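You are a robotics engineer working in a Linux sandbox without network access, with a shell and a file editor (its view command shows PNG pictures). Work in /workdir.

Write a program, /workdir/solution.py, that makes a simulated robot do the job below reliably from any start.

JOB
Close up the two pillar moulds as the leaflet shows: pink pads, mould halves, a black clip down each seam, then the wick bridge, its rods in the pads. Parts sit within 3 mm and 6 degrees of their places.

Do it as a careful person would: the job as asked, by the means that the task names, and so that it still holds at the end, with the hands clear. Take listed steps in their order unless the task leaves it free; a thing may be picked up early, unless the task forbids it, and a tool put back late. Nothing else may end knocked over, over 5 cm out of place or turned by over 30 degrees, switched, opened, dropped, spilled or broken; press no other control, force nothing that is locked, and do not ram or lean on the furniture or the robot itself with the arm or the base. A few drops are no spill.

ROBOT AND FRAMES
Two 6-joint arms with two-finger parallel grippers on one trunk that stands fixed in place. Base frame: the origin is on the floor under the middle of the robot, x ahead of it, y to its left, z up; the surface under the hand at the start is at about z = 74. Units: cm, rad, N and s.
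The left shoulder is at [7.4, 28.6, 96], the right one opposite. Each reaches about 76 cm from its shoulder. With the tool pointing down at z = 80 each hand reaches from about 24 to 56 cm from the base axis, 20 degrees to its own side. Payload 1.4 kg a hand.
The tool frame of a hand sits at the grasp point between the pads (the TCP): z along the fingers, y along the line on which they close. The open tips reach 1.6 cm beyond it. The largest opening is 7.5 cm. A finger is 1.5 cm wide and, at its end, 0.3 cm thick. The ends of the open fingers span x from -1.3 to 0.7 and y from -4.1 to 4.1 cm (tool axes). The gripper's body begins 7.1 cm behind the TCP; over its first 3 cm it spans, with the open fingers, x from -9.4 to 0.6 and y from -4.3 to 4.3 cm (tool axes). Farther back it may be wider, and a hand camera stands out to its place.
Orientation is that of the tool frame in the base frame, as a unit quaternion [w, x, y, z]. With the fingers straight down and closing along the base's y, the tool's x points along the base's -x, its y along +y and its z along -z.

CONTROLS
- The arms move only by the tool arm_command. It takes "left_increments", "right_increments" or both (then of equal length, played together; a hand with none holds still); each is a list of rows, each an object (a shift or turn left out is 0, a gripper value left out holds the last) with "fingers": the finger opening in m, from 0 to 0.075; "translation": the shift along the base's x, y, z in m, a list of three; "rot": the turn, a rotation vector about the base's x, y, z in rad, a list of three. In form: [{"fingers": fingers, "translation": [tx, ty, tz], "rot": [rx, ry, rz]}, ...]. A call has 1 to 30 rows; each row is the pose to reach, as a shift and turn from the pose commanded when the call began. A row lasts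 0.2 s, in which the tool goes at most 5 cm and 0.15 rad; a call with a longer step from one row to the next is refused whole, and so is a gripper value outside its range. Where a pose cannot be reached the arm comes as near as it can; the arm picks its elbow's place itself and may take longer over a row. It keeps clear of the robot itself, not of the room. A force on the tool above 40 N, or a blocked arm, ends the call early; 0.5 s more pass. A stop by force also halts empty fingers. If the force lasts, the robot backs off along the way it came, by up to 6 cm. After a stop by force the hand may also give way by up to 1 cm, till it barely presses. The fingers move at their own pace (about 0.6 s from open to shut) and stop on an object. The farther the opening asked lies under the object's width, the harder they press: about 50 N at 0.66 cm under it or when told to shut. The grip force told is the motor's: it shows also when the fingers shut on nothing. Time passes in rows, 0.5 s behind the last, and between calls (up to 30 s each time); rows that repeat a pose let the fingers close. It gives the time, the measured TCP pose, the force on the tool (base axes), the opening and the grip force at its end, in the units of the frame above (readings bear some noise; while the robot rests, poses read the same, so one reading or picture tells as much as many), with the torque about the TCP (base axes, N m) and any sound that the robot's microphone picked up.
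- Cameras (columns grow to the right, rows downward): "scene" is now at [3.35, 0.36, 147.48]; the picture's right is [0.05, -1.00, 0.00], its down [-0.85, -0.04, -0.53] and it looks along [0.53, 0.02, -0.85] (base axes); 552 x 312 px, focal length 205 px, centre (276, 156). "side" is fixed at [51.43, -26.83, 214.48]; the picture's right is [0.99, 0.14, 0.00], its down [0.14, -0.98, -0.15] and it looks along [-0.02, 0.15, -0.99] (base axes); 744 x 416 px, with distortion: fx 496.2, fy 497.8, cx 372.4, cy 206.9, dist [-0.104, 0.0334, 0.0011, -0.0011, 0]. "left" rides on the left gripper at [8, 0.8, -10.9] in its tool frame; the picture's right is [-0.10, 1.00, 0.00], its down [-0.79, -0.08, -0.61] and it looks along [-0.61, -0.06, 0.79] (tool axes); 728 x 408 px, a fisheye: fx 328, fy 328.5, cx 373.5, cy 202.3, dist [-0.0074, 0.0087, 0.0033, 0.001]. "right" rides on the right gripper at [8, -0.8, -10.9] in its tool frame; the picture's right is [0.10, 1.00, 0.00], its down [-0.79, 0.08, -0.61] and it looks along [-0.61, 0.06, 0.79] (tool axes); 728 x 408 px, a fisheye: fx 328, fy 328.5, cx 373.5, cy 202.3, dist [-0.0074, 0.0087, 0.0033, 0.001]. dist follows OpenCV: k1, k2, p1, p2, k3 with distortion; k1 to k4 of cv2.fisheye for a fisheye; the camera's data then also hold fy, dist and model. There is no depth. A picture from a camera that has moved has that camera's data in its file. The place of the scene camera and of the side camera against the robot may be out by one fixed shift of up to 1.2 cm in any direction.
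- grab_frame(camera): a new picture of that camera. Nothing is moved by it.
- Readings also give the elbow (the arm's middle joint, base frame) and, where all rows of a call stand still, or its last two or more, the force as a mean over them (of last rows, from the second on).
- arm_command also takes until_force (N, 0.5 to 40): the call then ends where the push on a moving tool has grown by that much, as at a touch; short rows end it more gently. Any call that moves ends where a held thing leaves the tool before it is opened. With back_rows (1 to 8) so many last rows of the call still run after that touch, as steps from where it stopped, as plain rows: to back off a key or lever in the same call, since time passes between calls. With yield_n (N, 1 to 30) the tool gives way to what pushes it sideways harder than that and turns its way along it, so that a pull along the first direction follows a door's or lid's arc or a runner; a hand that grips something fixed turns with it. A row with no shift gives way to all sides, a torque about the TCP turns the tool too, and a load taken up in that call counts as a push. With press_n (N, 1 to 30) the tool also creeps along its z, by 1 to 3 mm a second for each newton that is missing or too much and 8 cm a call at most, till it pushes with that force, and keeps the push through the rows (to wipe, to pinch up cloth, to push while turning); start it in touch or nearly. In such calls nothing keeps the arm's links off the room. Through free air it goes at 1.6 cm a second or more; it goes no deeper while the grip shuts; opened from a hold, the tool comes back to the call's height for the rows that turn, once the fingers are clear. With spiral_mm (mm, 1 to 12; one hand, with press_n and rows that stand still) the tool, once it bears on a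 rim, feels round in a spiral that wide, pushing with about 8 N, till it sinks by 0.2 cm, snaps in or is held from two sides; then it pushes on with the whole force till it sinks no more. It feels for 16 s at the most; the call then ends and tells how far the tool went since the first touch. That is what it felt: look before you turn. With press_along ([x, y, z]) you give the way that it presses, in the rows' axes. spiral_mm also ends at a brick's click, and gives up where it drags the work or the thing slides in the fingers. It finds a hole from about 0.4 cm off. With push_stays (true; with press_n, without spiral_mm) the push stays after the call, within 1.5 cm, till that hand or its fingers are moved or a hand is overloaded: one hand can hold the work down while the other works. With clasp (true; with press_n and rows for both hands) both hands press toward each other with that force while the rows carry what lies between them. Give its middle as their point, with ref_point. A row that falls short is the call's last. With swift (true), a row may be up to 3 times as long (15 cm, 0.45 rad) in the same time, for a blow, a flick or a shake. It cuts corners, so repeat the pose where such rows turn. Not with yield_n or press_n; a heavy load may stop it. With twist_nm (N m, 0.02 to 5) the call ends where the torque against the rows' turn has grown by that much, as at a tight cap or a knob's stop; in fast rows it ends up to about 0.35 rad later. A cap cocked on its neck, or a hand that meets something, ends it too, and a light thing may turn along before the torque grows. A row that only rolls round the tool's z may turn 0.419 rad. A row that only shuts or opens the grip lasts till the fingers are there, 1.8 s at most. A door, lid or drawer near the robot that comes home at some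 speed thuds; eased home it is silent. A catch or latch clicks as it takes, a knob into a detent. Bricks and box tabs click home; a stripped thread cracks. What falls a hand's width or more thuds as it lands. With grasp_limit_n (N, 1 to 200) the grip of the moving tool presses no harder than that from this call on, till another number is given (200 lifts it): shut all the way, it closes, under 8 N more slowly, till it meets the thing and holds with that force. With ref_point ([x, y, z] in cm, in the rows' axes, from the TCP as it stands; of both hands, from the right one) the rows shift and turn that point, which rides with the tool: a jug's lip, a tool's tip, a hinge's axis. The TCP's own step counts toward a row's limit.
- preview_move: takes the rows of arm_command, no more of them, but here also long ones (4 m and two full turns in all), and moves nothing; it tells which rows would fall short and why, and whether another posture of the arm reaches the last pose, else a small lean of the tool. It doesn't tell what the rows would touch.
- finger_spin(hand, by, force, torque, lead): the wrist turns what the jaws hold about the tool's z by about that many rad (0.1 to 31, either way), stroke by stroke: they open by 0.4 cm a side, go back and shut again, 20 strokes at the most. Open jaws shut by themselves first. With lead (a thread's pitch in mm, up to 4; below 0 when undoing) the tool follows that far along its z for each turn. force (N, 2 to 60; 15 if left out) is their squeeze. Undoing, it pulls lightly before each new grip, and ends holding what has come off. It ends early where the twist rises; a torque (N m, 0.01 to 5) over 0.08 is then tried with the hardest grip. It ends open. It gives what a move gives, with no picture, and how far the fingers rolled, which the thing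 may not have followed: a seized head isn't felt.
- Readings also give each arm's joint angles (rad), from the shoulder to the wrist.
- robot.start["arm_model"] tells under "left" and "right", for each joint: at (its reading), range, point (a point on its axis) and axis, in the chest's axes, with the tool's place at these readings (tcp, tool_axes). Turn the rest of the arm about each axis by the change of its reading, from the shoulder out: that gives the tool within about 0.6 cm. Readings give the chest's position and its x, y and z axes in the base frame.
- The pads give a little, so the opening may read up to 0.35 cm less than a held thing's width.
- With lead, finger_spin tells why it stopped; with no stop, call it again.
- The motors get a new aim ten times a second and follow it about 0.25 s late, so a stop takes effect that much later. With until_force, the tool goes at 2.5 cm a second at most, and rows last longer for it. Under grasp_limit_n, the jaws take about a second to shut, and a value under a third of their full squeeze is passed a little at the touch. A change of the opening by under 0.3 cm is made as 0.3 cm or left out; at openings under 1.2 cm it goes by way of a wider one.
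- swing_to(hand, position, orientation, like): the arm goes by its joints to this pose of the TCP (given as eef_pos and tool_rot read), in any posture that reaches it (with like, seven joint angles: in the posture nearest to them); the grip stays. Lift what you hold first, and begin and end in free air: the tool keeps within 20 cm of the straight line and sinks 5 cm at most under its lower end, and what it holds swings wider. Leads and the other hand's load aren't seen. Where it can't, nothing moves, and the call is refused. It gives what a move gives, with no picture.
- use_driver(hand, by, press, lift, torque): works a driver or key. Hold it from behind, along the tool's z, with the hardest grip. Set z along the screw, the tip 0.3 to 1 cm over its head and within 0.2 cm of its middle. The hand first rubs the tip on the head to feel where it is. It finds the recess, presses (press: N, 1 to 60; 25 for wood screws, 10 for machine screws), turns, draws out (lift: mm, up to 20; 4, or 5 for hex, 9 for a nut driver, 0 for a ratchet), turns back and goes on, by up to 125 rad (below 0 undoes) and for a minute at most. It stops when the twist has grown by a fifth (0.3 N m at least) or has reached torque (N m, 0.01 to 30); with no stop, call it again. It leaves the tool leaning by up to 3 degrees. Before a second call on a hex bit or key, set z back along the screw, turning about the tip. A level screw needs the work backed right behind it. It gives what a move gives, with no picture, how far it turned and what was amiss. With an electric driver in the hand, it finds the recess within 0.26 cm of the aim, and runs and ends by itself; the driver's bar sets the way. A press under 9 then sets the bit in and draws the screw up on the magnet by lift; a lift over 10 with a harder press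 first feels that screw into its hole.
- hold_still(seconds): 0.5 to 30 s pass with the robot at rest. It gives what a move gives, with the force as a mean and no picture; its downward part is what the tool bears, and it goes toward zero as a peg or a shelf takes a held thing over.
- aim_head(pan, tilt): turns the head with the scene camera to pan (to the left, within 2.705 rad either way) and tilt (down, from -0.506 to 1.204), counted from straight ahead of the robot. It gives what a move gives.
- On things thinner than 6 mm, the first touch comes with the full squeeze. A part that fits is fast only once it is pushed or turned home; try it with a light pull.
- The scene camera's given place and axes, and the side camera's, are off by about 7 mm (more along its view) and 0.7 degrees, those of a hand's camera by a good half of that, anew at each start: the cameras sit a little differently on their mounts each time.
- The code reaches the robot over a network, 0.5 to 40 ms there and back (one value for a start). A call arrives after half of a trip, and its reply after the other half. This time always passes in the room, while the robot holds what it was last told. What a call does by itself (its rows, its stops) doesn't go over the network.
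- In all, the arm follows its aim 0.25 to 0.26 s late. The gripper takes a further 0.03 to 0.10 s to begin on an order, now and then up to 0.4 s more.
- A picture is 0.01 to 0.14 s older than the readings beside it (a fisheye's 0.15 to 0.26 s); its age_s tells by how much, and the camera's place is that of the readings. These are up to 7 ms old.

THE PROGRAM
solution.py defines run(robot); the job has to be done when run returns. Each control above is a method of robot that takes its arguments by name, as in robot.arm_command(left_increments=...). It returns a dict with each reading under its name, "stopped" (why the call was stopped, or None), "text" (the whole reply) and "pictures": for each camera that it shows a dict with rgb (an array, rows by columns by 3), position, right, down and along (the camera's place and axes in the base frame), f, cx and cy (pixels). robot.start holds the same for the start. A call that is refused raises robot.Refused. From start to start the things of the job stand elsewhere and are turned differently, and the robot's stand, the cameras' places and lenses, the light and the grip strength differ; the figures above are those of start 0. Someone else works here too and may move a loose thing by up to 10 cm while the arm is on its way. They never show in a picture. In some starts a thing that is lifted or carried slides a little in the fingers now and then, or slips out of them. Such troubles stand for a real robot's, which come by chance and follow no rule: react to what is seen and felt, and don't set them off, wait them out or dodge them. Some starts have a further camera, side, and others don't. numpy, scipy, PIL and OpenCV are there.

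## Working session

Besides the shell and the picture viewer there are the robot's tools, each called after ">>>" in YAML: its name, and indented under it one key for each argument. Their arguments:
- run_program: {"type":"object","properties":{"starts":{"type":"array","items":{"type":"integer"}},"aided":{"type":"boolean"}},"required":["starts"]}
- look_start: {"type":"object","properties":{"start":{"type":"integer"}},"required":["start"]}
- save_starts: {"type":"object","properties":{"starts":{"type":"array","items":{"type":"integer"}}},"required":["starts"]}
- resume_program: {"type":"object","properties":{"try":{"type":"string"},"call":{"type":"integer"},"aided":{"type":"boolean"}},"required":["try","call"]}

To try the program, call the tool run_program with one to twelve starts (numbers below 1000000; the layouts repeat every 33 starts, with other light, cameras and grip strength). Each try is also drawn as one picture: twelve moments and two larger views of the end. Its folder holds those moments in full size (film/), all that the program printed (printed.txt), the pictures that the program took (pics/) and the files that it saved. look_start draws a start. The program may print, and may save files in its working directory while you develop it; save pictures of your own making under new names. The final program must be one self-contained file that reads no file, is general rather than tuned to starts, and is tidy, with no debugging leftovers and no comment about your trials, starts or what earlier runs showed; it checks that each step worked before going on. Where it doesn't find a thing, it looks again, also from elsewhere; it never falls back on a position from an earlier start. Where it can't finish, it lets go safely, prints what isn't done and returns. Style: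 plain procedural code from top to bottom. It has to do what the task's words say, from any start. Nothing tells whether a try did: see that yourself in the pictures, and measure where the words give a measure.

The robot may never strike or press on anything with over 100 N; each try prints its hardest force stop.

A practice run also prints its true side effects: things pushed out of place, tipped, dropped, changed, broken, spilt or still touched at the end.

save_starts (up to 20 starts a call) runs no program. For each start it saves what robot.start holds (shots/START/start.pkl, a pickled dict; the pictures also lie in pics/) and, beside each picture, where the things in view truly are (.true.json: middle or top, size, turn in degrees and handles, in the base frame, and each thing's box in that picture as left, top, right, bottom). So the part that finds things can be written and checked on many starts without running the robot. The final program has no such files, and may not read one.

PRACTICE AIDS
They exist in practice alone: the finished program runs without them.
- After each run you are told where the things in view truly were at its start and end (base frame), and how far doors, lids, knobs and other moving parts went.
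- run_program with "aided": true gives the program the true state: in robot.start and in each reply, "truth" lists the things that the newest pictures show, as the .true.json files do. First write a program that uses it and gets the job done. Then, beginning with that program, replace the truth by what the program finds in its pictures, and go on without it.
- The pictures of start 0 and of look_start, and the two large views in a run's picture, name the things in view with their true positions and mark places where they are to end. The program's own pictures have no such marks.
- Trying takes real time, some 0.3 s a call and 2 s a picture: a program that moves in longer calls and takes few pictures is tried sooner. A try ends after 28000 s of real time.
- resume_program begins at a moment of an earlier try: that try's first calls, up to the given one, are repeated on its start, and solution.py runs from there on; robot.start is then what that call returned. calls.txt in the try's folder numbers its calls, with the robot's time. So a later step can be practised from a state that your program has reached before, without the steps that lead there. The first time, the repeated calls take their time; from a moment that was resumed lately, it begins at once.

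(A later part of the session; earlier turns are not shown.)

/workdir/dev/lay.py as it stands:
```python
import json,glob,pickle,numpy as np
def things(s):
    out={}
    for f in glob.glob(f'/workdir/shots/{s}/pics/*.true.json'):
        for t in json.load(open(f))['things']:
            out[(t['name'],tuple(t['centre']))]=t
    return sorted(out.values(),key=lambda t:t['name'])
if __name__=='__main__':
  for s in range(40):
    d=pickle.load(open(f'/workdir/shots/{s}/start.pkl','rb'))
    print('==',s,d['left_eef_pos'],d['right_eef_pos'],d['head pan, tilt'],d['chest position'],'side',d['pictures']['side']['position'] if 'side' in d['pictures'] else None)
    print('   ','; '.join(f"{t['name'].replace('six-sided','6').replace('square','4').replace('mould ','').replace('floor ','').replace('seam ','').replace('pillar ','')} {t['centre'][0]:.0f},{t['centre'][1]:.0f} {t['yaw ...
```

>>> run_program:
  starts: [1,3,4,7,25,27,12,11,2,9,6,10]
  aided: true

```text
start 1: the program ran to its end; ended at 59 s after 32 calls; force stops 0; side effects: none; picture: runs/011_start1/film.png
truly, at the start (base frame, cm): pillar mould base middle [54.4, -20.5, 75.2], turned -135.0 degrees; six-sided floor pad middle [72.2, -5.3, 75.2], turned 3.0 degrees; six-sided mould half middle [56.7, 0.7, 78.5], turned 95.0 degrees; six-sided mould half middle [76.5, -14.1, 78.5], turned -110.0 degrees; square floor pad middle [34.0, -35.5, 75.2], turned 150.0 degrees; square mould half middle [62.5, -34.4, 78.5], turned -113.0 degrees; square mould half middle [45.2, -12.2, 78.5], turned 5.0 degrees; seam clip middle [29.0, -55.5, 76.2], turned -39.0 degrees; seam clip middle [36.7, -29.5, 76.2], turned 37.0 degrees; seam clip middle [51.8, -55.9, 76.2], turned 33.0 degrees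; seam clip middle [43.1, -35.0, 76.2], turned 17.0 degrees; wick bridge middle [75.2, 11.9, 79.7], turned -37.0 degrees
truly, at the end (base frame, cm): pillar mould base middle [54.4, -20.5, 75.2], turned -135.0 degrees; six-sided floor pad middle [72.2, -5.3, 75.2], turned 3.0 degrees; six-sided mould half middle [56.7, 0.7, 78.5], turned 95.0 degrees; six-sided mould half middle [76.5, -14.1, 78.5], turned -110.0 degrees; square floor pad middle [34.0, -35.5, 75.2], turned 150.0 degrees; square mould half middle [62.5, -34.4, 78.5], turned -113.0 degrees; square mould half middle [45.2, -12.2, 78.5], turned 5.0 degrees; seam clip middle [29.0, -55.5, 76.2], turned -39.0 degrees; seam clip middle [36.7, -29.5, 76.2], turned 37.0 degrees; seam clip middle [51.8, -55.9, 76.2], turned 33.0 degrees; seam clip middle [43.1, -35.0, 76.2], turned 17.0 degrees; wick bridge middle [75.2, 11.9, 79.7], turned -37.0 degrees
Not done: six-sided pad, square pad, rear six-sided half, rear square half, front six-sided half, front square half, six-sided mould's inner clip, square mould's inner clip, six-sided mould's outer clip, square mould's outer clip, wick bridge

start 3: the program ran to its end; ended at 659 s after 433 calls; force stops 0; side effects: none; picture: runs/011_start3/film.png
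truly, at the start (base frame, cm): pillar mould base middle [46.4, -20.1, 75.2], turned 88.0 degrees; six-sided floor pad middle [38.9, 11.4, 75.2], turned -44.0 degrees; six-sided mould half middle [46.8, 11.4, 78.5], turned -92.0 degrees; six-sided mould half middle [50.6, 31.8, 78.5], turned -163.0 degrees; square floor pad middle [28.7, -24.1, 75.2], turned -49.0 degrees; square mould half middle [63.7, -53.9, 78.5], turned 105.0 degrees; square mould half middle [61.8, -41.0, 78.5], turned -154.0 degrees; seam clip middle [36.7, -12.9, 76.2], turned 108.0 degrees; seam clip middle [47.8, -39.5, 76.2], turned 143.0 degrees; seam clip middle [37.3, -42.0, 76.2], turned 75.0 degrees; seam clip middle [38.8, -49.7, 76.2], turned -104.0 degrees; wick bridge middle [46.3, 24.5, 79.7], turned 0.0 degrees; rod block middle [46.3, 24.4, 76.0], turned 0.0 degrees
truly, at the end (base frame, cm): pillar mould base middle [46.4, -20.1, 75.2], turned 88.0 degrees; six-sided floor pad middle [46.1, -26.9, 76.2], turned 148.0 degrees; six-sided mould half middle [44.8, -26.9, 80.1], turned 88.0 degrees; six-sided mould half middle [47.3, -27.0, 80.1], turned -92.0 degrees; square floor pad middle [46.7, -13.4, 76.2], turned 178.0 degrees; square mould half middle [48.3, -13.4, 80.1], turned -93.0 degrees; square mould half middle [45.0, -13.3, 80.1], turned 87.0 degrees; seam clip middle [46.3, -22.1, 82.8], turned 88.0 degrees; seam clip middle [46.5, -18.2, 82.8], turned -92.0 degrees; seam clip middle [45.8, -31.8, 82.8], turned -93.0 degrees; seam clip middle [47.0, -8.6, 82.8], turned 88.0 degrees; wick bridge middle [46.4, -20.2, 81.2], turned -92.0 degrees; rod block middle [46.3, 24.4, 76.0], turned 0.0 degrees
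Both moulds are closed up.

start 4: the program ran to its end; ended at 264 s after 143 calls; force stops 0; side effects: pm square pad is still touched; picture: runs/011_start4/film.png
truly, at the start (base frame, cm): pillar mould base middle [55.2, 11.9, 75.2], turned 49.0 degrees; six-sided floor pad middle [36.1, 23.4, 75.2], turned -137.0 degrees; six-sided mould half middle [62.2, 32.4, 78.5], turned -122.0 degrees; six-sided mould half middle [37.3, 33.4, 78.5], turned -62.0 degrees; square floor pad middle [36.1, 7.0, 75.2], turned -25.0 degrees; square mould half middle [37.2, -23.8, 78.5], turned -84.0 degrees; square mould half middle [58.0, -12.2, 78.5], turned -156.0 degrees; seam clip middle [68.8, -9.3, 76.2], turned -116.0 degrees; seam clip middle [72.7, -18.4, 76.2], turned -34.0 degrees; seam clip middle [50.2, -8.5, 76.2], turned 35.0 degrees; seam clip middle [42.9, -10.9, 76.2], turned 166.0 degrees; wick bridge middle [43.8, 47.5, 79.7], turned -14.0 degrees; rod block middle [43.8, 47.4, 76.0], turned -14.0 degrees
truly, at the end (base frame, cm): pillar mould base middle [54.9, 12.0, 75.2], turned 51.0 degrees; six-sided floor pad middle [50.6, 6.7, 76.2], turned 171.0 degrees; six-sided mould half middle [67.1, 30.0, 75.2], turned -115.0 degrees; six-sided mould half middle [37.3, 33.4, 78.5], turned -62.0 degrees; square floor pad middle [21.9, 46.6, 99.7], turned 1.0 degrees; square mould half middle [37.2, -23.8, 78.5], turned -84.0 degrees; square mould half middle [58.0, -12.2, 78.5], turned -156.0 degrees; seam clip middle [68.8, -9.3, 76.2], turned -116.0 degrees; seam clip middle [72.7, -18.4, 76.2], turned -34.0 degrees; seam clip middle [50.2, -8.5, 76.2], turned 35.0 degrees; seam clip middle [42.9, -10.9, 76.2], turned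 166.0 degrees; wick bridge middle [43.8, 47.5, 79.7], turned -14.0 degrees; rod block middle [43.8, 47.4, 76.0], turned -14.0 degrees
Not done: rear six-sided half, rear square half, front six-sided half, front square half, six-sided mould's inner clip, square mould's inner clip, six-sided mould's outer clip, square mould's outer clip, wick bridge

start 7: the program ran to its end; ended at 598 s after 399 calls; force stops 0; side effects: none; picture: runs/011_start7/film.png
truly, at the start (base frame, cm): pillar mould base middle [49.6, -10.0, 75.2], turned -178.0 degrees; six-sided floor pad middle [59.4, 20.8, 75.2], turned -143.0 degrees; six-sided mould half middle [59.3, 5.5, 78.5], turned -76.0 degrees; six-sided mould half middle [47.8, 3.2, 78.5], turned -67.0 degrees; square floor pad middle [72.8, -14.2, 75.2], turned 46.0 degrees; square mould half middle [40.3, -51.5, 78.5], turned 149.0 degrees; square mould half middle [57.0, -23.7, 78.5], turned 63.0 degrees; seam clip middle [58.5, -42.4, 76.2], turned -176.0 degrees; seam clip middle [46.8, -21.5, 76.2], turned -128.0 degrees; seam clip middle [52.8, -39.6, 76.2], turned -120.0 degrees; seam clip middle [56.5, -34.4, 76.2], turned -99.0 degrees; wick bridge middle [62.1, 36.3, 79.7], turned -5.0 degrees
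truly, at the end (base frame, cm): pillar mould base middle [49.6, -10.0, 75.2], turned -178.0 degrees; six-sided floor pad middle [56.3, -9.8, 76.2], turned -119.0 degrees; six-sided mould half middle [56.4, -11.1, 80.1], turned -178.0 degrees; six-sided mould half middle [56.3, -8.6, 80.1], turned 2.0 degrees; square floor pad middle [42.7, -10.2, 76.2], turned 2.0 degrees; square mould half middle [42.7, -8.6, 80.1], turned 2.0 degrees; square mould half middle [42.8, -11.8, 80.1], turned -178.0 degrees; seam clip middle [37.9, -10.4, 82.8], turned -178.0 degrees; seam clip middle [51.5, -10.0, 82.8], turned -178.0 degrees; seam clip middle [61.2, -9.7, 82.8], turned 2.0 degrees; seam clip middle [47.5, -10.1, 82.8], turned 1.0 degrees; wick bridge middle [49.6, -10.0, 81.2], turned 2.0 degrees
Both moulds are closed up.

start 25: the program ran to its end; ended at 513 s after 325 calls; force stops 0; side effects: none; picture: runs/011_start25/film.png
truly, at the start (base frame, cm): pillar mould base middle [57.1, 16.6, 75.2], turned -93.0 degrees; six-sided floor pad middle [43.3, 42.3, 75.2], turned 48.0 degrees; six-sided mould half middle [42.3, 21.7, 78.5], turned 179.0 degrees; six-sided mould half middle [52.1, 38.9, 78.5], turned 103.0 degrees; square floor pad middle [56.5, -25.1, 75.2], turned 20.0 degrees; square mould half middle [54.1, -14.8, 78.5], turned -79.0 degrees; square mould half middle [62.4, -6.4, 78.5], turned 93.0 degrees; seam clip middle [44.2, -18.4, 76.2], turned 155.0 degrees; seam clip middle [48.1, -4.3, 76.2], turned -53.0 degrees; seam clip middle [67.8, -1.7, 76.2], turned 124.0 degrees; seam clip middle [46.5, 2.1, 76.2], turned 97.0 degrees; wick bridge middle [54.5, 54.0, 79.7], turned 11.0 degrees
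truly, at the end (base frame, cm): pillar mould base middle [56.6, 16.3, 75.2], turned -95.0 degrees; six-sided floor pad middle [57.2, 23.1, 76.2], turned -94.0 degrees; six-sided mould half middle [58.4, 23.0, 80.1], turned -94.0 degrees; six-sided mould half middle [55.9, 23.2, 80.1], turned 86.0 degrees; square floor pad middle [56.0, 9.5, 76.2], turned -5.0 degrees; square mould half middle [54.3, 9.6, 80.1], turned 85.0 degrees; square mould half middle [57.7, 9.3, 80.1], turned -95.0 degrees; seam clip middle [44.2, -18.4, 76.2], turned 155.0 degrees; seam clip middle [48.1, -4.3, 76.2], turned -53.0 degrees; seam clip middle [63.6, -10.0, 75.0], turned 143.0 degrees; seam clip middle [56.8, 18.3, 82.8], turned -98.0 degrees; wick bridge middle [54.5, 54.0, 79.7], turned 11.0 degrees; rod block middle [54.5, 53.9, 76.0], turned 11.0 degrees
Not done: square mould's inner clip, six-sided mould's outer clip, square mould's outer clip, wick bridge

start 27: the program ran to its end; ended at 766 s after 501 calls; force stops 0; side effects: none; picture: runs/011_start27/film.png
truly, at the start (base frame, cm): pillar mould base middle [51.4, 4.5, 75.2], turned -144.0 degrees; six-sided floor pad middle [39.1, 48.8, 75.2], turned 26.0 degrees; six-sided mould half middle [52.2, 20.4, 78.5], turned 178.0 degrees; six-sided mould half middle [62.7, 30.4, 78.5], turned -39.0 degrees; square floor pad middle [31.5, -4.1, 75.2], turned 47.0 degrees; square mould half middle [51.0, -43.3, 78.5], turned 144.0 degrees; square mould half middle [32.8, -15.9, 78.5], turned -94.0 degrees; seam clip middle [37.9, -33.0, 76.2], turned -145.0 degrees; seam clip middle [47.8, -18.1, 76.2], turned -105.0 degrees; seam clip middle [31.8, -27.4, 76.2], turned -135.0 degrees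; seam clip middle [57.6, -25.7, 76.2], turned 53.0 degrees; wick bridge middle [38.3, 31.6, 79.7], turned -24.0 degrees; rod block middle [38.2, 31.5, 76.0], turned -24.0 degrees
truly, at the end (base frame, cm): pillar mould base middle [51.4, 4.5, 75.2], turned -144.0 degrees; six-sided floor pad middle [56.8, 8.5, 76.2], turned -144.0 degrees; six-sided mould half middle [57.6, 7.5, 80.1], turned -144.0 degrees; six-sided mould half middle [56.2, 9.5, 80.1], turned 36.0 degrees; square floor pad middle [45.8, 0.6, 76.2], turned 36.0 degrees; square mould half middle [44.9, 1.9, 80.1], turned 36.0 degrees; square mould half middle [46.9, -0.8, 80.1], turned -144.0 degrees; seam clip middle [42.0, -2.3, 82.8], turned -144.0 degrees; seam clip middle [53.1, 5.7, 82.8], turned -144.0 degrees; seam clip middle [60.8, 11.3, 82.8], turned 36.0 degrees; seam clip middle [49.8, 3.4, 82.8], turned 36.0 degrees; wick bridge middle [51.3, 4.4, 81.3], turned -144.0 degrees; rod block middle [38.2, 31.5, 76.0], turned -24.0 degrees
Both moulds are closed up.

start 12: the program ran to its end; ended at 251 s after 154 calls; force stops 11, the hardest at 46 N; side effects: none; picture: runs/011_start12/film.png
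truly, at the start (base frame, cm): pillar mould base middle [36.6, 9.7, 75.2], turned 47.0 degrees; six-sided floor pad middle [42.7, 32.0, 75.2], turned 159.0 degrees; six-sided mould half middle [61.8, 25.1, 78.5], turned 42.0 degrees; six-sided mould half middle [57.1, 10.9, 78.5], turned -70.0 degrees; square floor pad middle [29.2, -13.0, 75.2], turned 71.0 degrees; square mould half middle [49.1, -10.6, 78.5], turned 85.0 degrees; square mould half middle [52.1, -19.7, 78.5], turned 11.0 degrees; seam clip middle [44.6, -29.0, 76.2], turned 112.0 degrees; seam clip middle [39.4, -27.0, 76.2], turned -46.0 degrees; seam clip middle [53.8, -37.8, 76.2], turned -68.0 degrees; seam clip middle [52.8, -0.4, 76.2], turned -171.0 degrees; wick bridge middle [41.1, 46.4, 79.7], turned 9.0 degrees; rod block middle [41.2, 46.3, 76.0], turned 9.0 degrees
truly, at the end (base frame, cm): pillar mould base middle [36.6, 9.7, 75.2], turned 47.0 degrees; six-sided floor pad middle [35.2, 33.8, 76.2], turned 179.0 degrees; six-sided mould half middle [61.8, 25.1, 78.5], turned 42.0 degrees; six-sided mould half middle [57.1, 10.9, 78.5], turned -70.0 degrees; square floor pad middle [29.2, -13.0, 75.2], turned 71.0 degrees; square mould half middle [49.1, -10.6, 78.5], turned 85.0 degrees; square mould half middle [52.1, -19.7, 78.5], turned 11.0 degrees; seam clip middle [44.6, -29.0, 76.2], turned 112.0 degrees; seam clip middle [39.4, -27.0, 76.2], turned -46.0 degrees; seam clip middle [53.8, -37.8, 76.2], turned -68.0 degrees; seam clip middle [52.8, -0.4, 76.2], turned -171.0 degrees; wick bridge middle [41.1, 46.4, 79.7], turned 9.0 degrees; rod block middle [41.2, 46.3, 76.0], turned 9.0 degrees
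Not done: six-sided pad, square pad, rear six-sided half, rear square half, front six-sided half, front square half, six-sided mould's inner clip, square mould's inner clip, six-sided mould's outer clip, square mould's outer clip, wick bridge

start 11: the program ran to its end; ended at 1209 s after 648 calls; force stops 1, the hardest at 43 N; side effects: pm clip0 on the floor; pm bridge is still touched; picture: runs/011_start11/film.png
truly, at the start (base frame, cm): pillar mould base middle [37.3, -3.3, 75.2], turned -82.0 degrees; six-sided floor pad middle [24.2, 19.4, 75.2], turned 22.0 degrees; six-sided mould half middle [21.2, 0.4, 78.5], turned 35.0 degrees; six-sided mould half middle [37.1, 19.5, 78.5], turned -167.0 degrees; square floor pad middle [44.0, -23.6, 75.2], turned 139.0 degrees; square mould half middle [23.9, -22.7, 78.5], turned 70.0 degrees; square mould half middle [46.8, -43.6, 78.5], turned -163.0 degrees; seam clip middle [18.0, -29.0, 76.2], turned -83.0 degrees; seam clip middle [26.8, -34.3, 76.2], turned 156.0 degrees; seam clip middle [32.5, -24.2, 76.2], turned -35.0 degrees; seam clip middle [52.9, -29.1, 76.2], turned -69.0 degrees; wick bridge middle [43.5, 38.0, 79.7], turned -32.0 degrees; leaflet middle [64.9, 2.1, 87.3], turned -84.0 degrees; yellow square pillar middle [69.0, -34.0, 77.6], turned -39.0 degrees; rod block middle [43.4, 37.9, 76.0], turned -32.0 degrees
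truly, at the end (base frame, cm): pillar mould base middle [37.3, -3.3, 75.2], turned -82.0 degrees; six-sided floor pad middle [36.4, 3.4, 76.2], turned -142.0 degrees; six-sided mould half middle [43.6, 4.5, 76.5], turned -79.0 degrees; six-sided mould half middle [32.1, 2.8, 76.8], turned 98.0 degrees; square floor pad middle [37.7, -9.5, 77.1], turned -8.0 degrees; square mould half middle [46.3, -8.6, 76.1], turned -45.0 degrees; square mould half middle [40.3, -6.9, 78.1], turned 127.0 degrees; seam clip middle [22.4, -62.9, 1.0], turned 18.0 degrees; seam clip middle [46.6, 9.8, 75.9], turned 114.0 degrees; seam clip middle [47.6, 0.6, 76.1], turned -92.0 degrees; seam clip middle [45.5, -2.6, 75.4], turned 117.0 degrees; wick bridge middle [25.8, -50.6, 95.7], turned 134.0 degrees; rod block middle [43.4, 37.9, 76.0], turned -32.0 degrees
Not done: wick bridge

start 2: the program ran to its end; ended at 654 s after 419 calls; force stops 0; side effects: none; picture: runs/011_start2/film.png
truly, at the start (base frame, cm): pillar mould base middle [40.4, -0.3, 75.2], turned 22.0 degrees; six-sided floor pad middle [34.2, 18.9, 75.2], turned 99.0 degrees; six-sided mould half middle [49.3, 18.8, 78.5], turned -23.0 degrees; six-sided mould half middle [59.8, 22.3, 78.5], turned -60.0 degrees; square floor pad middle [41.1, -29.1, 75.2], turned -9.0 degrees; square mould half middle [52.1, -16.5, 78.5], turned 5.0 degrees; square mould half middle [40.6, -16.6, 78.5], turned 168.0 degrees; seam clip middle [34.5, -23.3, 76.2], turned 40.0 degrees; seam clip middle [53.3, -28.1, 76.2], turned 85.0 degrees; seam clip middle [48.8, -23.3, 76.2], turned 178.0 degrees; seam clip middle [27.8, -23.4, 76.2], turned -34.0 degrees; wick bridge middle [43.1, 36.3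, 79.7], turned 0.0 degrees; rod block middle [43.1, 36.1, 76.0], turned 0.0 degrees
truly, at the end (base frame, cm): pillar mould base middle [40.4, -0.3, 75.2], turned 22.0 degrees; six-sided floor pad middle [34.1, -2.8, 76.2], turned -158.0 degrees; six-sided mould half middle [33.6, -1.6, 80.1], turned 22.0 degrees; six-sided mould half middle [34.6, -3.9, 80.1], turned -158.0 degrees; square floor pad middle [46.7, 2.2, 76.2], turned -158.0 degrees; square mould half middle [47.3, 0.7, 80.1], turned -158.0 degrees; square mould half middle [46.1, 3.7, 80.1], turned 22.0 degrees; seam clip middle [38.5, -1.0, 82.8], turned 22.0 degrees; seam clip middle [29.6, -4.6, 82.8], turned -157.0 degrees; seam clip middle [42.2, 0.4, 82.8], turned -158.0 degrees; seam clip middle [51.2, 3.9, 82.8], turned 22.0 degrees; wick bridge middle [40.4, -0.3, 81.2], turned 22.0 degrees; rod block middle [43.1, 36.1, 76.0], turned 0.0 degrees
Both moulds are closed up.

start 9: the program ran to its end; ended at 580 s after 376 calls; force stops 0; side effects: none; picture: runs/011_start9/film.png
truly, at the start (base frame, cm): pillar mould base middle [37.7, 5.9, 75.2], turned -83.0 degrees; six-sided floor pad middle [52.4, 39.3, 75.2], turned 32.0 degrees; six-sided mould half middle [34.7, 54.6, 78.5], turned -55.0 degrees; six-sided mould half middle [36.3, 27.0, 78.5], turned -24.0 degrees; square floor pad middle [24.8, -12.8, 75.2], turned -98.0 degrees; square mould half middle [52.4, 18.6, 78.5], turned -147.0 degrees; square mould half middle [25.3, -30.2, 78.5], turned 99.0 degrees; seam clip middle [34.2, -42.0, 76.2], turned -2.0 degrees; seam clip middle [49.8, -5.3, 76.2], turned -52.0 degrees; seam clip middle [45.7, -31.8, 76.2], turned -69.0 degrees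; seam clip middle [38.6, -14.5, 76.2], turned -129.0 degrees; wick bridge middle [29.7, 40.2, 79.7], turned 12.0 degrees; rod block middle [29.7, 40.1, 76.0], turned 12.0 degrees
truly, at the end (base frame, cm): pillar mould base middle [37.7, 5.9, 75.2], turned -83.0 degrees; six-sided floor pad middle [36.8, 12.6, 76.2], turned -143.0 degrees; six-sided mould half middle [35.6, 12.4, 80.1], turned 97.0 degrees; six-sided mould half middle [38.1, 12.7, 80.1], turned -83.0 degrees; square floor pad middle [38.5, -0.9, 76.2], turned 97.0 degrees; square mould half middle [40.2, -0.7, 80.1], turned -83.0 degrees; square mould half middle [37.0, -1.1, 80.1], turned 97.0 degrees; seam clip middle [39.3, -5.7, 82.8], turned -83.0 degrees; seam clip middle [37.4, 7.7, 82.8], turned -83.0 degrees; seam clip middle [36.3, 17.3, 82.8], turned 99.0 degrees; seam clip middle [38.0, 3.8, 82.8], turned 99.0 degrees; wick bridge middle [37.7, 5.7, 81.2], turned -83.0 degrees; rod block middle [29.7, 40.1, 76.0], turned 12.0 degrees
Both moulds are closed up.

start 6: the program ran to its end; ended at 585 s after 390 calls; force stops 0; side effects: none; picture: runs/011_start6/film.png
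truly, at the start (base frame, cm): pillar mould base middle [46.8, 10.6, 75.2], turned 3.0 degrees; six-sided floor pad middle [39.0, 25.5, 75.2], turned 55.0 degrees; six-sided mould half middle [38.4, 39.9, 78.5], turned -144.0 degrees; six-sided mould half middle [61.8, 26.6, 78.5], turned 35.0 degrees; square floor pad middle [61.7, -22.2, 75.2], turned -86.0 degrees; square mould half middle [35.1, -13.4, 78.5], turned 53.0 degrees; square mould half middle [55.3, -13.6, 78.5], turned 0.0 degrees; seam clip middle [44.8, -42.2, 76.2], turned 111.0 degrees; seam clip middle [46.3, -8.4, 76.2], turned -82.0 degrees; seam clip middle [40.3, -29.6, 76.2], turned 146.0 degrees; seam clip middle [32.6, -24.2, 76.2], turned 8.0 degrees; wick bridge middle [54.0, 47.3, 79.7], turned -4.0 degrees; rod block middle [54.0, 47.1, 76.0], turned -4.0 degrees
truly, at the end (base frame, cm): pillar mould base middle [46.8, 10.6, 75.2], turned 3.0 degrees; six-sided floor pad middle [40.0, 10.2, 76.2], turned 123.0 degrees; six-sided mould half middle [40.1, 9.0, 80.1], turned -177.0 degrees; six-sided mould half middle [40.0, 11.5, 80.1], turned 3.0 degrees; square floor pad middle [53.6, 10.9, 76.2], turned -87.0 degrees; square mould half middle [53.7, 9.3, 80.1], turned -177.0 degrees; square mould half middle [53.5, 12.6, 80.1], turned 3.0 degrees; seam clip middle [58.4, 11.2, 82.8], turned 3.0 degrees; seam clip middle [44.8, 10.4, 82.8], turned 2.0 degrees; seam clip middle [35.2, 10.0, 82.8], turned -177.0 degrees; seam clip middle [48.8, 10.7, 82.8], turned -177.0 degrees; wick bridge middle [46.9, 10.5, 81.2], turned 3.0 degrees; rod block middle [54.0, 47.1, 76.0], turned -4.0 degrees
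Both moulds are closed up.

start 10: the program ran to its end; ended at 694 s after 438 calls; force stops 0; side effects: none; picture: runs/011_start10/film.png
truly, at the start (base frame, cm): pillar mould base middle [50.8, 8.6, 75.2], turned -75.0 degrees; six-sided floor pad middle [23.9, 41.4, 75.2], turned -141.0 degrees; six-sided mould half middle [31.5, 19.1, 78.5], turned 172.0 degrees; six-sided mould half middle [48.0, 30.8, 78.5], turned -7.0 degrees; square floor pad middle [29.1, 3.0, 75.2], turned -147.0 degrees; square mould half middle [36.6, -12.3, 78.5], turned 167.0 degrees; square mould half middle [54.9, -18.6, 78.5], turned 128.0 degrees; seam clip middle [41.9, -33.4, 76.2], turned 80.0 degrees; seam clip middle [28.7, -10.2, 76.2], turned 150.0 degrees; seam clip middle [63.1, -24.5, 76.2], turned 35.0 degrees; seam clip middle [27.0, -19.3, 76.2], turned -165.0 degrees; wick bridge middle [41.4, 41.1, 79.7], turned -24.0 degrees; rod block middle [41.3, 41.0, 76.0], turned -24.0 degrees; yellow square pillar middle [74.0, -24.0, 77.6], turned -39.0 degrees; leaflet middle [75.6, 6.1, 87.3], turned -87.0 degrees
truly, at the end (base frame, cm): pillar mould base middle [50.8, 8.6, 75.2], turned -75.0 degrees; six-sided floor pad middle [49.0, 15.2, 76.2], turned -135.0 degrees; six-sided mould half middle [47.8, 14.8, 80.1], turned 105.0 degrees; six-sided mould half middle [56.2, 16.1, 76.5], turned -77.0 degrees; square floor pad middle [52.5, 2.0, 76.2], turned -75.0 degrees; square mould half middle [51.0, 1.6, 80.1], turned 105.0 degrees; square mould half middle [54.1, 2.4, 80.1], turned -75.0 degrees; seam clip middle [41.9, -33.4, 76.2], turned 80.0 degrees; seam clip middle [38.1, 0.9, 76.2], turned 80.0 degrees; seam clip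 middle [49.8, 10.4, 82.8], turned -78.0 degrees; seam clip middle [27.0, -19.3, 76.2], turned -165.0 degrees; wick bridge middle [41.4, 41.1, 79.7], turned -24.0 degrees; rod block middle [41.3, 41.0, 76.0], turned -24.0 degrees
Not done: square mould's inner clip, six-sided mould's outer clip, square mould's outer clip, wick bridge
```

```bash
cd /workdir; cat dev/tr.sh; cat dev/h.py | head -70; echo ---1; grep -v "REPLY None" runs/011_start1/trace.txt | head -40
```

```text
# tr.sh RUN:start from to  (call numbers)
awk -v a=$2 -v b=$3 '{n=substr($1,2)+0; if(n>=a&&n<=b)print}' /workdir/runs/${1/:/_start}/trace.txt | grep -v "stripe" | sed 's/  */ /g' | cut -c1-${4:-140}
# dev harness: loads the program's source and gives truth + drawing helpers
import glob,pickle,json,sys,time
sys.path.insert(0,'/workdir/dev')
QUIET=[False]
def TRACE(*a):
    if not QUIET[0]: print(*a)
def SNAP(*a,**k): pass
for f in sorted(glob.glob('/workdir/dev/src/*.py')): exec(compile(open(f).read(),f,'exec'))
import lay
from mont import mont
np.set_printoptions(suppress=True,linewidth=200,precision=2)
NAMES={'pillar mould base':'base','six-sided floor pad':'pad6','square floor pad':'pad4','six-sided mould half':'half6','square mould half':'half4','seam clip':'clip','wick bridge':'bridge','rod block':'block'}
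def truth_poses(ts):
    out=[]
    for t in ts:
        k=NAMES.get(t['name'])
        if k:
            T=pose(t['centre'],Z*t['yaw']*DEG)@pose(-SHAPES[k]['middle'])
            if t['tilt']<3: T[2,3]=t['foot_top_z'][0]
            out.append((k,T))
    return out
def layout(s):
    ts=lay.things(s%33)
    out=truth_poses(ts)
    if not any(k=='block' for k,_ in out): out.append(('block',on_support('block',[T for k,T in out if k=='bridge'][0])))
    return out
PERIOD={'pad6':60,'pad4':90,'unread clip':90,'block':180,'loaded block':180,'bridge':180}
def yaw_of(T): return np.degrees(np.arctan2(T[1,0],T[0,0]))
def error_to(body,tr):
    k={'unread clip':'clip','loaded block':'block'}.get(body['kind'],body['kind']); P=place(body)
    T=min((T for kk,T in tr if kk==k),key=lambda T:np.linalg.norm(T[:3,3]-P[:3,3])); p=PERIOD.get(body['kind'],360)
    return P[:3,3]-T[:3,3],(yaw_of(P)-yaw_of(T)+p/2)%p-p/2
def draw(view,scale=2,gamma=0.7,text=None):
    im=(255*(view['picture']['rgb'][:,:,::-1]/255.)**gamma).astype(np.uint8)
    im=cv2.resize(im,None,fx=scale,fy=scale,interpolation=cv2.INTER_CUBIC)
    m=visible_marks(view,[b for b in solids()])
    if len(m['owner']):
        px=project(view,mark_points(m)); off,found=find_edges(view,m,px,2.5)
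        for p,o,f,ol in zip(px,off,found,m['outline']):
            c=((0,255,0) if ol else (255,255,0)) if f and abs(o)<1 else (0,255,255) if f else (0,0,255) if ol else (255,0,255)
            cv2.circle(im,tuple(np.round(((p+.5)*scale-.5)*16).astype(int)),12,c,-1,cv2.LINE_AA,4)
    if view['picture'].get('model')=='fisheye': im=im[::-1,::-1].copy()
    if text: cv2.putText(im,text,(4,16),0,0.55,(0,255,255),1,cv2.LINE_AA)
    return im
def classmap(view):
    cols=np.array([(180,180,0),(0,128,255),(180,80,255),(60,160,200),(255,255,255)],float)
    im=np.clip(np.stack(view['colours'],-1)@cols,0,255).astype(np.uint8)
    return im[::-1,::-1].copy() if view['picture'].get('model')=='fisheye' else im
def calls(run):
    f=open(sorted(glob.glob(f'/workdir/runs/{run}/calls.pkl')+glob.glob(f'/workdir/runs/{run}_*/calls.pkl'))[0],'rb'); out=[]
    while True:
        try: out.append(pickle.load(f))
        except Exception: return out
def runname(r): return r.replace(':','_start')
def pics(run): return [c for c in calls(runname(run)) if c['state']]
def restore(c):
    WORLD.clear(); WORLD.update(pickle.loads(c['state']))
def replay(c):
    restore(c); cam=c['kw']['camera']
    return take_in(cam,c['reply']['pictures'][cam],WORLD['joints'][cam])
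---1
[0 p-1 t0] JOB six-sided pad
[4 p0 t8] search base 0.93 [  4.2 -67.2  74. ]
[4 p0 t8] search block 1.09 [76.2 12.1 74. ]
[4 p0 t8] search pad4 0.94 [ 34.2 -36.7  74. ]
[4 p0 t8] search pad6 0.9 [73.2 -5.7 74. ]
[4 p0 t8] search half6 1.0 [ 76.5 -14.2  74. ]
[4 p0 t8] search half6 0.97 [58.5  0.6 74. ]
[4 p0 t8] search half4 0.97 [ 61.8 -34.9  74. ]
[4 p0 t8] search half4 0.81 [ 45.7 -14.4  74. ]
[4 p0 t8] search unread clip 0.88 [ 29.1 -57.3  74. ]
[4 p0 t8] search unread clip 0.86 [ 43.4 -36.2  74. ]
[4 p0 t8] search unread clip 0.86 [ 36.8 -30.6  74. ]
[4 p0 t8] search unread clip 0.85 [ 52.5 -57.6  74. ]
[4 p0 t8] plan pad6 loose right tilt 56 extra 0.0 cost 9.09 direct 9.09 pick 2.92 seat 1.91 None
[9 p2 t24]   miss [-0.  -0.   2.6] [ 0.2 -3.   0.7] [-0.  -0.8  0.2]
[11 p3 t26]   miss [-0.  -0.   2.6] [ -2.8  -2.1 -11.3] [-0.7  2.3  0.1]
[13 p4 t29]   miss [-0.  -0.   2.6] [ 2.7  1.3 11.2] [ 1.1 -2.4 -0.1]
[15 p5 t31]   miss [-0. -0.  0.] [ -3.5  -1.8 -14.2] [-1.3  2.5  0.3]
[17 p6 t34]   miss [-0. -0.  0.] [ 2.9  0.5 11. ] [ 1.1 -2.2 -0.2]
[19 p7 t37]   miss [-0. -0.  0.] [ -3.   -1.2 -11.4] [-1.1  2.2  0. ]
[21 p8 t39]   miss [-0. -0.  0.] [2.  1.5 8.7] [ 0.8 -2.1  0.1]
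[23 p9 t42]   miss [-0. -0.  0.] [-0.3 -0.9 -2.5] [-0.7  1.8 -0.2]
[24 p9 t44] closed 0.0
[27 p9 t48] SETBACK the fingers missed the part
[27 p9 t48] JOB six-sided pad
[31 p10 t55] search pad6 0.9 [72.3 -5.9 74. ]
[31 p10 t55] plan pad6 loose left tilt -28 extra 0.0 cost inf direct inf pick inf seat 1.91 None
[31 p10 t55] SETBACK no grip reaches it
[31 p10 t55] JOB six-sided pad
[31 p10 t55] plan pad6 loose left tilt -28 extra 0.0 cost inf direct inf pick inf seat 1.91 None
[31 p10 t55] SETBACK no grip reaches it
[31 p10 t55] JOB six-sided pad
[31 p10 t55] plan pad6 loose left tilt -28 extra 0.0 cost inf direct inf pick inf seat 1.91 None
[31 p10 t55] SETBACK no grip reaches it
[31 p10 t55] JOB six-sided pad
[31 p10 t55] plan pad6 loose left tilt -28 extra 0.0 cost inf direct inf pick inf seat 1.91 None
[31 p10 t55] SETBACK no grip reaches it
[31 p10 t55] JOB six-sided pad
[31 p10 t55] plan pad6 loose left tilt -28 extra 0.0 cost inf direct inf pick inf seat 1.91 None
[31 p10 t55] SETBACK no grip reaches it
```

```bash
cd /workdir; for s in 4 12; do echo "--- $s"; grep -v "REPLY None\|search\|stripe" runs/011_start$s/trace.txt | cut -c1-200 | head -75; done
```

```text
--- 4
[0 p-1 t0] JOB six-sided pad
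[6 p1 t11] plan pad6 loose left tilt 0 extra 0 cost 2.09 direct 2.09 pick 0.18 seat 1.91 None
[10 p3 t20]   miss [0.  0.  2.6] [-1.2  0.2  1.7] [-0.2 -0.7  0.8]
[12 p4 t23]   miss [0. 0. 0.] [-0.1 -1.  -1.5] [0.3 0.  0.1]
[13 p4 t25] closed 4.22
[15 p5 t27] JOB six-sided pad
[15 p5 t27] plan pad6 held left tilt 0 extra 0 cost 1.54 direct 1.54 pick 0.0 seat 1.54 None
[17 p6 t31] nearby unread clip 20 loose 18 0.0 18 0.0 [0. 0.]
[19 p7 t34] nearby unread clip 20 loose 16 0.0 16 0.0 [0. 0.]
[19 p7 t34]   miss [0. 0. 2.] [-1.1 -0.8  1.2] [ 0.4 -0.4  0.1]
[21 p8 t37]   miss [0. 0. 1.] [ 0.6 -0.  -1. ] [-0.  -0.1  0. ]
[23 p9 t39] pressed 0 [ 0.  -0.1  1.1] [ 0.5 -0.2  0.2] [-0.1 -0.9  1.8]
[27 p10 t44] nearby unread clip 20 loose 15 0.0 14 0.0 [0. 0.]
[27 p10 t44] seated pad6 [-0.  -0.2  0.8 -0.1  0.5  0. ] 51 0.94
[27 p10 t44] JOB square pad
[27 p10 t44] plan pad4 loose left tilt 24 extra 0 cost 3.07 direct 3.07 pick 0.19 seat 2.74 None
[32 p12 t54]   miss [-0.   0.   2.6] [-1.   0.8  0.1] [ 0. -0. -0.]
[34 p13 t56]   miss [-0.  0.  0.] [0.3 0.1 0.8] [ 0.3 -0.2 -0. ]
[35 p13 t58] closed 3.81
[37 p14 t60] JOB square pad
[37 p14 t60] plan pad4 held left tilt 0 extra 0 cost 2.37 direct 2.37 pick 0.0 seat 2.37 None
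[41 p16 t67]   miss [-0. -0.  2.] [ 0.6 -2.8  1.1] [ 0.  -0.3  0.2]
[43 p17 t70]   miss [-0. -0.  2.] [ 1.7 -0.8  3.7] [-0.2 -0.2 -0.3]
[45 p18 t72]   miss [-0. -0.  1.] [-1.   0.8 -4. ] [0.4 0.4 0.4]
[47 p19 t75]   miss [-0. -0.  1.] [ 2.  -1.   1.8] [-0.1 -0.7 -0. ]
[49 p20 t78]   miss [-0. -0.  1.] [-2.1  0.9 -0.1] [0.1 0.5 0.3]
[51 p21 t80]   miss [-0. -0.  1.] [ 0.7  0.8 -1.4] [ 0.1 -0.1 -0.2]
[53 p22 t82] pressed 0 [ 0.6 -0.4  0.5] [-0.1 -0.3  0.1] [-2.9  0.8  2.6]
[57 p23 t92] seated pad4 [-0.4  0.8  0.5 -0.5 -0.2  0.5] 39 0.78
[57 p23 t92] JOB rear six-sided half
[57 p23 t92] plan half6 loose left tilt 24 extra 0.0 cost 1.93 direct inf pick 0.0 seat 0.02 [36. 17.]
[61 p25 t98]   miss [-0.   0.   2.6] [-0.8 -1.3 -8.6] [0.4 1.1 0.6]
[63 p26 t101]   miss [-0.  0.  0.] [ -4.2   0.2 -28.4] [ 0.7  1.7 -0.1]
[65 p27 t104] nearby half6 13 loose 131 0.03 145 0.67 [1.56 0.01]
[65 p27 t104]   miss [-0.  0.  0.] [ -0.4   0.1 -29.7] [-0.1  5.5  0.5]
[67 p28 t107]   miss [-0.  0.  0.] [ -3.5  -0.2 -27.8] [-0.2  1.7  0.3]
[69 p29 t110] nearby half6 13 loose 119 0.05 105 0.09 [2.18 0.18]
[69 p29 t110] forget half6 13
[69 p29 t110] SETBACK something has been moved
[69 p29 t110] JOB rear six-sided half
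[72 p30 t116] plan half6 loose left tilt 32 extra 0.0 cost 1.2 direct 1.2 pick 0.0 seat 0.02 None
[74 p31 t120] nearby half6 13 loose 115 0.06 115 0.12 [0.75 0.16]
[74 p31 t120] forget half6 13
[74 p31 t120] SETBACK something has been moved
[74 p31 t120] JOB rear six-sided half
[77 p32 t126] plan half6 loose left tilt 32 extra 0.0 cost 1.17 direct 1.17 pick 0.0 seat 0.02 None
[79 p33 t130] nearby half6 13 loose 115 0.05 106 0.11 [1.27 0.41]
[79 p33 t130] forget half6 13
[79 p33 t130] SETBACK something has been moved
[79 p33 t130] JOB rear six-sided half
[82 p34 t135] nearby half6 13 loose 50 0.49 47 0.53 [0.27 0.02]
[82 p34 t135] plan half6 loose left tilt 32 extra 0.0 cost 1.18 direct 1.18 pick 0.0 seat 0.02 None
[84 p35 t139] nearby half6 13 loose 114 0.07 101 0.1 [1.46 0.34]
[84 p35 t139] forget half6 13
[84 p35 t139] SETBACK something has been moved
[84 p35 t139] JOB rear six-sided half
[87 p36 t145] plan half6 loose left tilt 36 extra 0.0 cost 2.22 direct inf pick 0.0 seat 0.02 [36. 17.]
[89 p37 t150] nearby half6 13 loose 126 0.09 106 0.13 [0.67 0.17]
[89 p37 t150] forget half6 13
[89 p37 t150] SETBACK something has been moved
[89 p37 t150] JOB rear six-sided half
[92 p38 t155] plan half6 loose left tilt 36 extra 0.0 cost 2.22 direct inf pick 0.0 seat 0.02 [36. 17.]
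[94 p39 t160] nearby half6 13 loose 129 0.1 114 0.13 [0.83 0.16]
[94 p39 t160] forget half6 13
[94 p39 t160] SETBACK something has been moved
[94 p39 t160] JOB rear six-sided half
[97 p40 t166] plan half6 loose left tilt 36 extra 0.0 cost 2.24 direct inf pick 0.0 seat 0.02 [35. 17.]
[99 p41 t171] nearby half6 13 loose 125 0.1 110 0.13 [0.6  0.15]
[99 p41 t171] forget half6 13
[99 p41 t171] SETBACK something has been moved
[99 p41 t171] JOB rear six-sided half
[102 p42 t176] plan half6 loose left tilt 36 extra 0.0 cost 2.22 direct inf pick 0.0 seat 0.02 [36. 17.]
[104 p43 t182] nearby half6 13 loose 120 0.11 104 0.12 [0.54 0.14]
[104 p43 t182] forget half6 13
[104 p43 t182] SETBACK something has been moved
--- 12
[0 p-1 t0] JOB six-sided pad
[6 p1 t11] plan pad6 loose left tilt 0 extra 0 cost 2.09 direct 2.09 pick 0.18 seat 1.91 None
[8 p2 t16] nearby unread clip 17 loose 20 0.0 32 0.06 [1.8  0.01]
[10 p3 t19]   miss [ 0.  -0.   2.6] [0.9 2.5 0.7] [ 0.6 -0.2  0.3]
[12 p4 t22]   miss [ 0. -0.  0.] [0.5 0.3 1.3] [-0.3 -0.1 -0.1]
[13 p4 t23] closed 4.22
[15 p5 t25] JOB six-sided pad
[15 p5 t25] plan pad6 held left tilt 0 extra 0 cost 2.26 direct 2.26 pick 0.0 seat 1.91 None
[16 p5 t29] REPLY stopped in row 7 (left hand): the held thing left the tool; the commanded pose is now the measured one heard: thud stopped in row 7 (left hand): the held thing left the tool; the com
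[16 p5 t29] SETBACK stopped in row 7 (left hand): the held thing left the tool; the commanded pose is now the measured one
[16 p5 t29] JOB six-sided pad
[16 p5 t29] SETBACK the part slipped out of the fingers
[16 p5 t29] JOB six-sided pad
[19 p6 t33] nearby unread clip 17 loose 18 0.05 18 0.05 [0.34 0.01]
[19 p6 t33] forget unread clip 17
[19 p6 t33] plan pad6 loose left tilt -40 extra 0.0 cost 6.31 direct inf pick 0.0 seat 1.91 [32. 28.]
[23 p8 t43] nearby unread clip 17 loose 19 0.24 39 0.37 [1.9  0.07]
[23 p8 t43]   miss [-0.8 -1.6  1.9] [0.  0.2 0.9] [-0.1 -0.5  0. ]
[25 p9 t46]   miss [-0. -0.  0.] [-1.9  2.9 -1.6] [0.2 0.8 0.3]
[27 p10 t48]   miss [-0. -0.  0.] [-2.2  2.8 -1.8] [0.1 0.3 0.4]
[29 p11 t51]   miss [-0. -0.  0.] [-2.1  2.9 -1.8] [0.1 0.5 0.2]
[31 p12 t54] nearby unread clip 17 loose 23 0.0 30 0.27 [1.41 0.1 ]
[31 p12 t54]   miss [-0. -0.  0.] [-2.1  2.5 -1.6] [0.4 0.9 0.4]
[33 p13 t56]   miss [-0. -0.  0.] [-2.5  2.5 -1.7] [0.5 0.2 0.3]
[35 p14 t59] nearby unread clip 17 loose 23 0.0 28 0.3 [2.9  0.01]
[35 p14 t59]   miss [-0. -0.  0.] [-2.   2.8 -1.6] [-0.1  1.   0.3]
[36 p14 t61] closed 4.26
[38 p15 t63] nearby unread clip 17 loose 38 0.0 20 0.74 [2.88 0.01]
[38 p15 t63] JOB six-sided pad
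[38 p15 t63] plan pad6 held left tilt 0 extra 0 cost 7.91 direct inf pick 0.0 seat 1.91 [35. 35.]
[42 p17 t72]   miss [0.  0.  0.7] [ 7.1 -5.4  3.8] [-0.6 -0.4  1.6]
[44 p18 t75] slid pad6 0.67 0.96 42 [ 1.8  0.7  1.4 -1.3 -0.9 -0.7]
[44 p18 t75]   miss [0.  0.  0.7] [ 3.4 -1.4 -0.9] [-0.9 -0.5  0.1]
[49 p19 t81] nearby base 9 loose 13 0.0 9 0.0 [0. 0.]
[49 p19 t81] nearby unread clip 17 loose 28 0.01 33 0.02 [1.46 0.04]
[49 p19 t81] JOB six-sided pad
[49 p19 t81] plan pad6 loose left tilt 52 extra 0 cost 5.02 direct 5.58 pick 0.0 seat 1.91 [35. 31.]
[54 p21 t93]   miss [-1.2 -1.   2.1] [ 2.5 -1.9  1.3] [-0.1 -0.8  0.2]
[56 p22 t96]   miss [-1.2 -1.   2.1] [-0.9  0.6 -0.9] [ 0.  -0.2  0.3]
[58 p23 t98]   miss [-0. -0.  0.] [-1.2  5.4 -7.3] [-0.1 -0.8  1.4]
[60 p24 t101]   miss [-0. -0.  0.] [-1.6  5.2 -6.2] [ 0.2 -1.3  1.5]
[61 p24 t104] REPLY stopped in row 9 (left hand): the force on the tool passed its limit at 43 N (the readings are from after the stop); the commanded pose is now the measured one stops so far: 1, the
[61 p24 t104] SETBACK stopped in row 9 (left hand): the force on the tool passed its limit at 43 N (the readings are from after the stop); the commanded pose is now the measured one
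[61 p24 t104] JOB six-sided pad
[61 p24 t104] plan pad6 loose left tilt 52 extra 0 cost 5.02 direct 5.58 pick 0.0 seat 1.91 [35. 31.]
[65 p26 t111]   miss [-1.2 -1.1  2.1] [-0.9  1.7  0.6] [-0.3 -0.3  0. ]
[67 p27 t114]   miss [-0. -0.  0.] [-0.7  6.2 -6.4] [ 0.3 -1.4  1.5]
[69 p28 t116]   miss [-0. -0.  0.] [-1.   6.4 -6.5] [ 0.1 -1.4  1.7]
[70 p28 t119] REPLY stopped in row 8 (left hand): the force on the tool passed its limit at 46 N (the readings are from after the stop); the commanded pose is now the measured one stops so far: 2, the
[70 p28 t119] SETBACK stopped in row 8 (left hand): the force on the tool passed its limit at 46 N (the readings are from after the stop); the commanded pose is now the measured one
[70 p28 t119] JOB six-sided pad
[70 p28 t119] plan pad6 loose left tilt 52 extra 0 cost 5.02 direct 5.58 pick 0.0 seat 1.91 [35. 31.]
[74 p30 t126]   miss [-1.2 -1.1  2.1] [1.1 0.4 1.4] [-0.1  0.1 -0.3]
[76 p31 t128]   miss [-0. -0.  0.] [-0.8  6.6 -6.9] [ 0.1 -1.3  1.7]
[78 p32 t131]   miss [-0. -0.  0.] [-1.1  6.2 -5.5] [ 0.5 -1.9  1.6]
[79 p32 t133] REPLY stopped in row 8 (left hand): the force on the tool passed its limit at 41 N (the readings are from after the stop); the commanded pose is now the measured one stops so far: 3, the
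[79 p32 t133] SETBACK stopped in row 8 (left hand): the force on the tool passed its limit at 41 N (the readings are from after the stop); the commanded pose is now the measured one
[79 p32 t133] JOB six-sided pad
[79 p32 t133] plan pad6 loose left tilt 52 extra 0 cost 5.02 direct 5.58 pick 0.0 seat 1.91 [35. 31.]
[83 p34 t140]   miss [-1.2 -1.1  2.1] [ 1.1 -1.3  1.3] [-0.2 -0.5 -0.1]
[85 p35 t143]   miss [-0. -0.  0.] [-1.5  7.  -6.8] [ 0.  -1.6  1.7]
[87 p36 t146]   miss [-0. -0.  0.] [-1.5  6.8 -6.1] [ 0.4 -1.2  1.9]
[88 p36 t147] REPLY stopped in row 4 (left hand): the force on the tool passed its limit at 42 N (the readings are from after the stop); the commanded pose is now the measured one stops so far: 4, the
[88 p36 t147] SETBACK stopped in row 4 (left hand): the force on the tool passed its limit at 42 N (the readings are from after the stop); the commanded pose is now the measured one
[88 p36 t147] JOB six-sided pad
[88 p36 t147] plan pad6 loose left tilt 52 extra 0 cost 5.02 direct 5.58 pick 0.0 seat 1.91 [35. 31.]
[92 p38 t154]   miss [-1.2 -1.1  2.1] [-1.2 -0.   1.1] [ 0.  -0.4  0.1]
[94 p39 t157]   miss [-0. -0.  0.] [-0.3  6.3 -6.9] [-0.  -1.6  1.7]
[96 p40 t159]   miss [-0. -0.  0.] [-0.5  6.7 -7.6] [-0.4 -1.5  1.9]
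[97 p40 t161] REPLY stopped in row 4 (left hand): the force on the tool passed its limit at 44 N (the readings are from after the stop); the commanded pose is now the measured one stops so far: 5, the
[97 p40 t161] SETBACK stopped in row 4 (left hand): the force on the tool passed its limit at 44 N (the readings are from after the stop); the commanded pose is now the measured one
[97 p40 t161] JOB six-sided pad
[97 p40 t161] plan pad6 loose left tilt 52 extra 0 cost 5.02 direct 5.58 pick 0.0 seat 1.91 [35. 31.]
[101 p42 t168]   miss [-1.2 -1.1  2.1] [ 1.1 -0.3  1.9] [ 0.  -0.3 -0.1]
[103 p43 t171]   miss [-0. -0.  0.] [-1.7  6.5 -7.1] [ 0.  -1.2  1.7]
```

```bash
cd /workdir; export OMP_NUM_THREADS=1; cat dev/rp.py; cat dev/cl.py; python dev/rp.py 011:1 0 | tail -20
```

```text
exec(open('/workdir/dev/h.py').read())
import argparse
a=argparse.ArgumentParser(); a.add_argument('run'); a.add_argument('i',type=int,nargs='+'); a.add_argument('-c',type=int,default=2); a.add_argument('-s',type=float,default=1.2); a.add_argument('--crop',type=int,nargs=4); a.add_argument('-r',action='store_true'); a.add_argument('-v',action='store_true'); a.add_argument('-g',type=float,default=0.7); a.add_argument('-z',action='store_true')
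a=a.parse_args(); P=pics(a.run); ims=[]; QUIET[0]=not a.v
if a.z: a.crop=[215,130,495,408]
for i in a.i:
    view=replay(P[i]); im=draw(view,a.s,a.g)
    if a.v: print(i,' '.join(f"{b['kind']}{b['number']}:{b['seen']}/{b['agrees']:.2f}/{b['creases']:.2f}" for b in solids() if b['seen']))
    if a.r:
        im=cv2.resize((255*(view['picture']['rgb'][:,:,::-1]/255.)**a.g).astype(np.uint8),None,fx=a.s,fy=a.s,interpolation=cv2.INTER_CUBIC)
        if P[i]['kw']['camera']!='scene': im=im[::-1,::-1]
    if a.crop: c=[int(v*a.s) for v in a.crop]; im=im[c[1]:c[3],c[0]:c[2]]
    im=im.copy(); cv2.putText(im,str(i),(4,16),0,0.55,(0,255,255),1,cv2.LINE_AA); ims.append(im)
mont(ims,'/workdir/v/a.png',a.c,1,False)
exec(open('/workdir/dev/h.py').read())
C=calls(runname(sys.argv[1]))
for c in C[int(sys.argv[2])-1:int(sys.argv[3])]:
    r=c['reply']
    if c['name']=='arm_command':
        h='left' if 'left_increments' in c['kw'] else 'right'; rows=c['kw'][h+'_increments']
        print(c['n'],h[0],len(rows),np.round(np.array(rows[-1]['translation'])*100,2),np.round(np.array(rows[-1]['rot'])/DEG,1),rows[-1].get('fingers'),'->',r[h+'_eef_pos'],r[h+'_wrist_force'],r[h+'_gripper_width'],r['stopped'])
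    else:
        t=''
        if len(sys.argv)>4: t=[(x['centre'],x['yaw'],x['tilt']) for x in r.get('truth',[]) if sys.argv[4] in x['name']]
        print(c['n'],c['name'],c['kw'],t)
```

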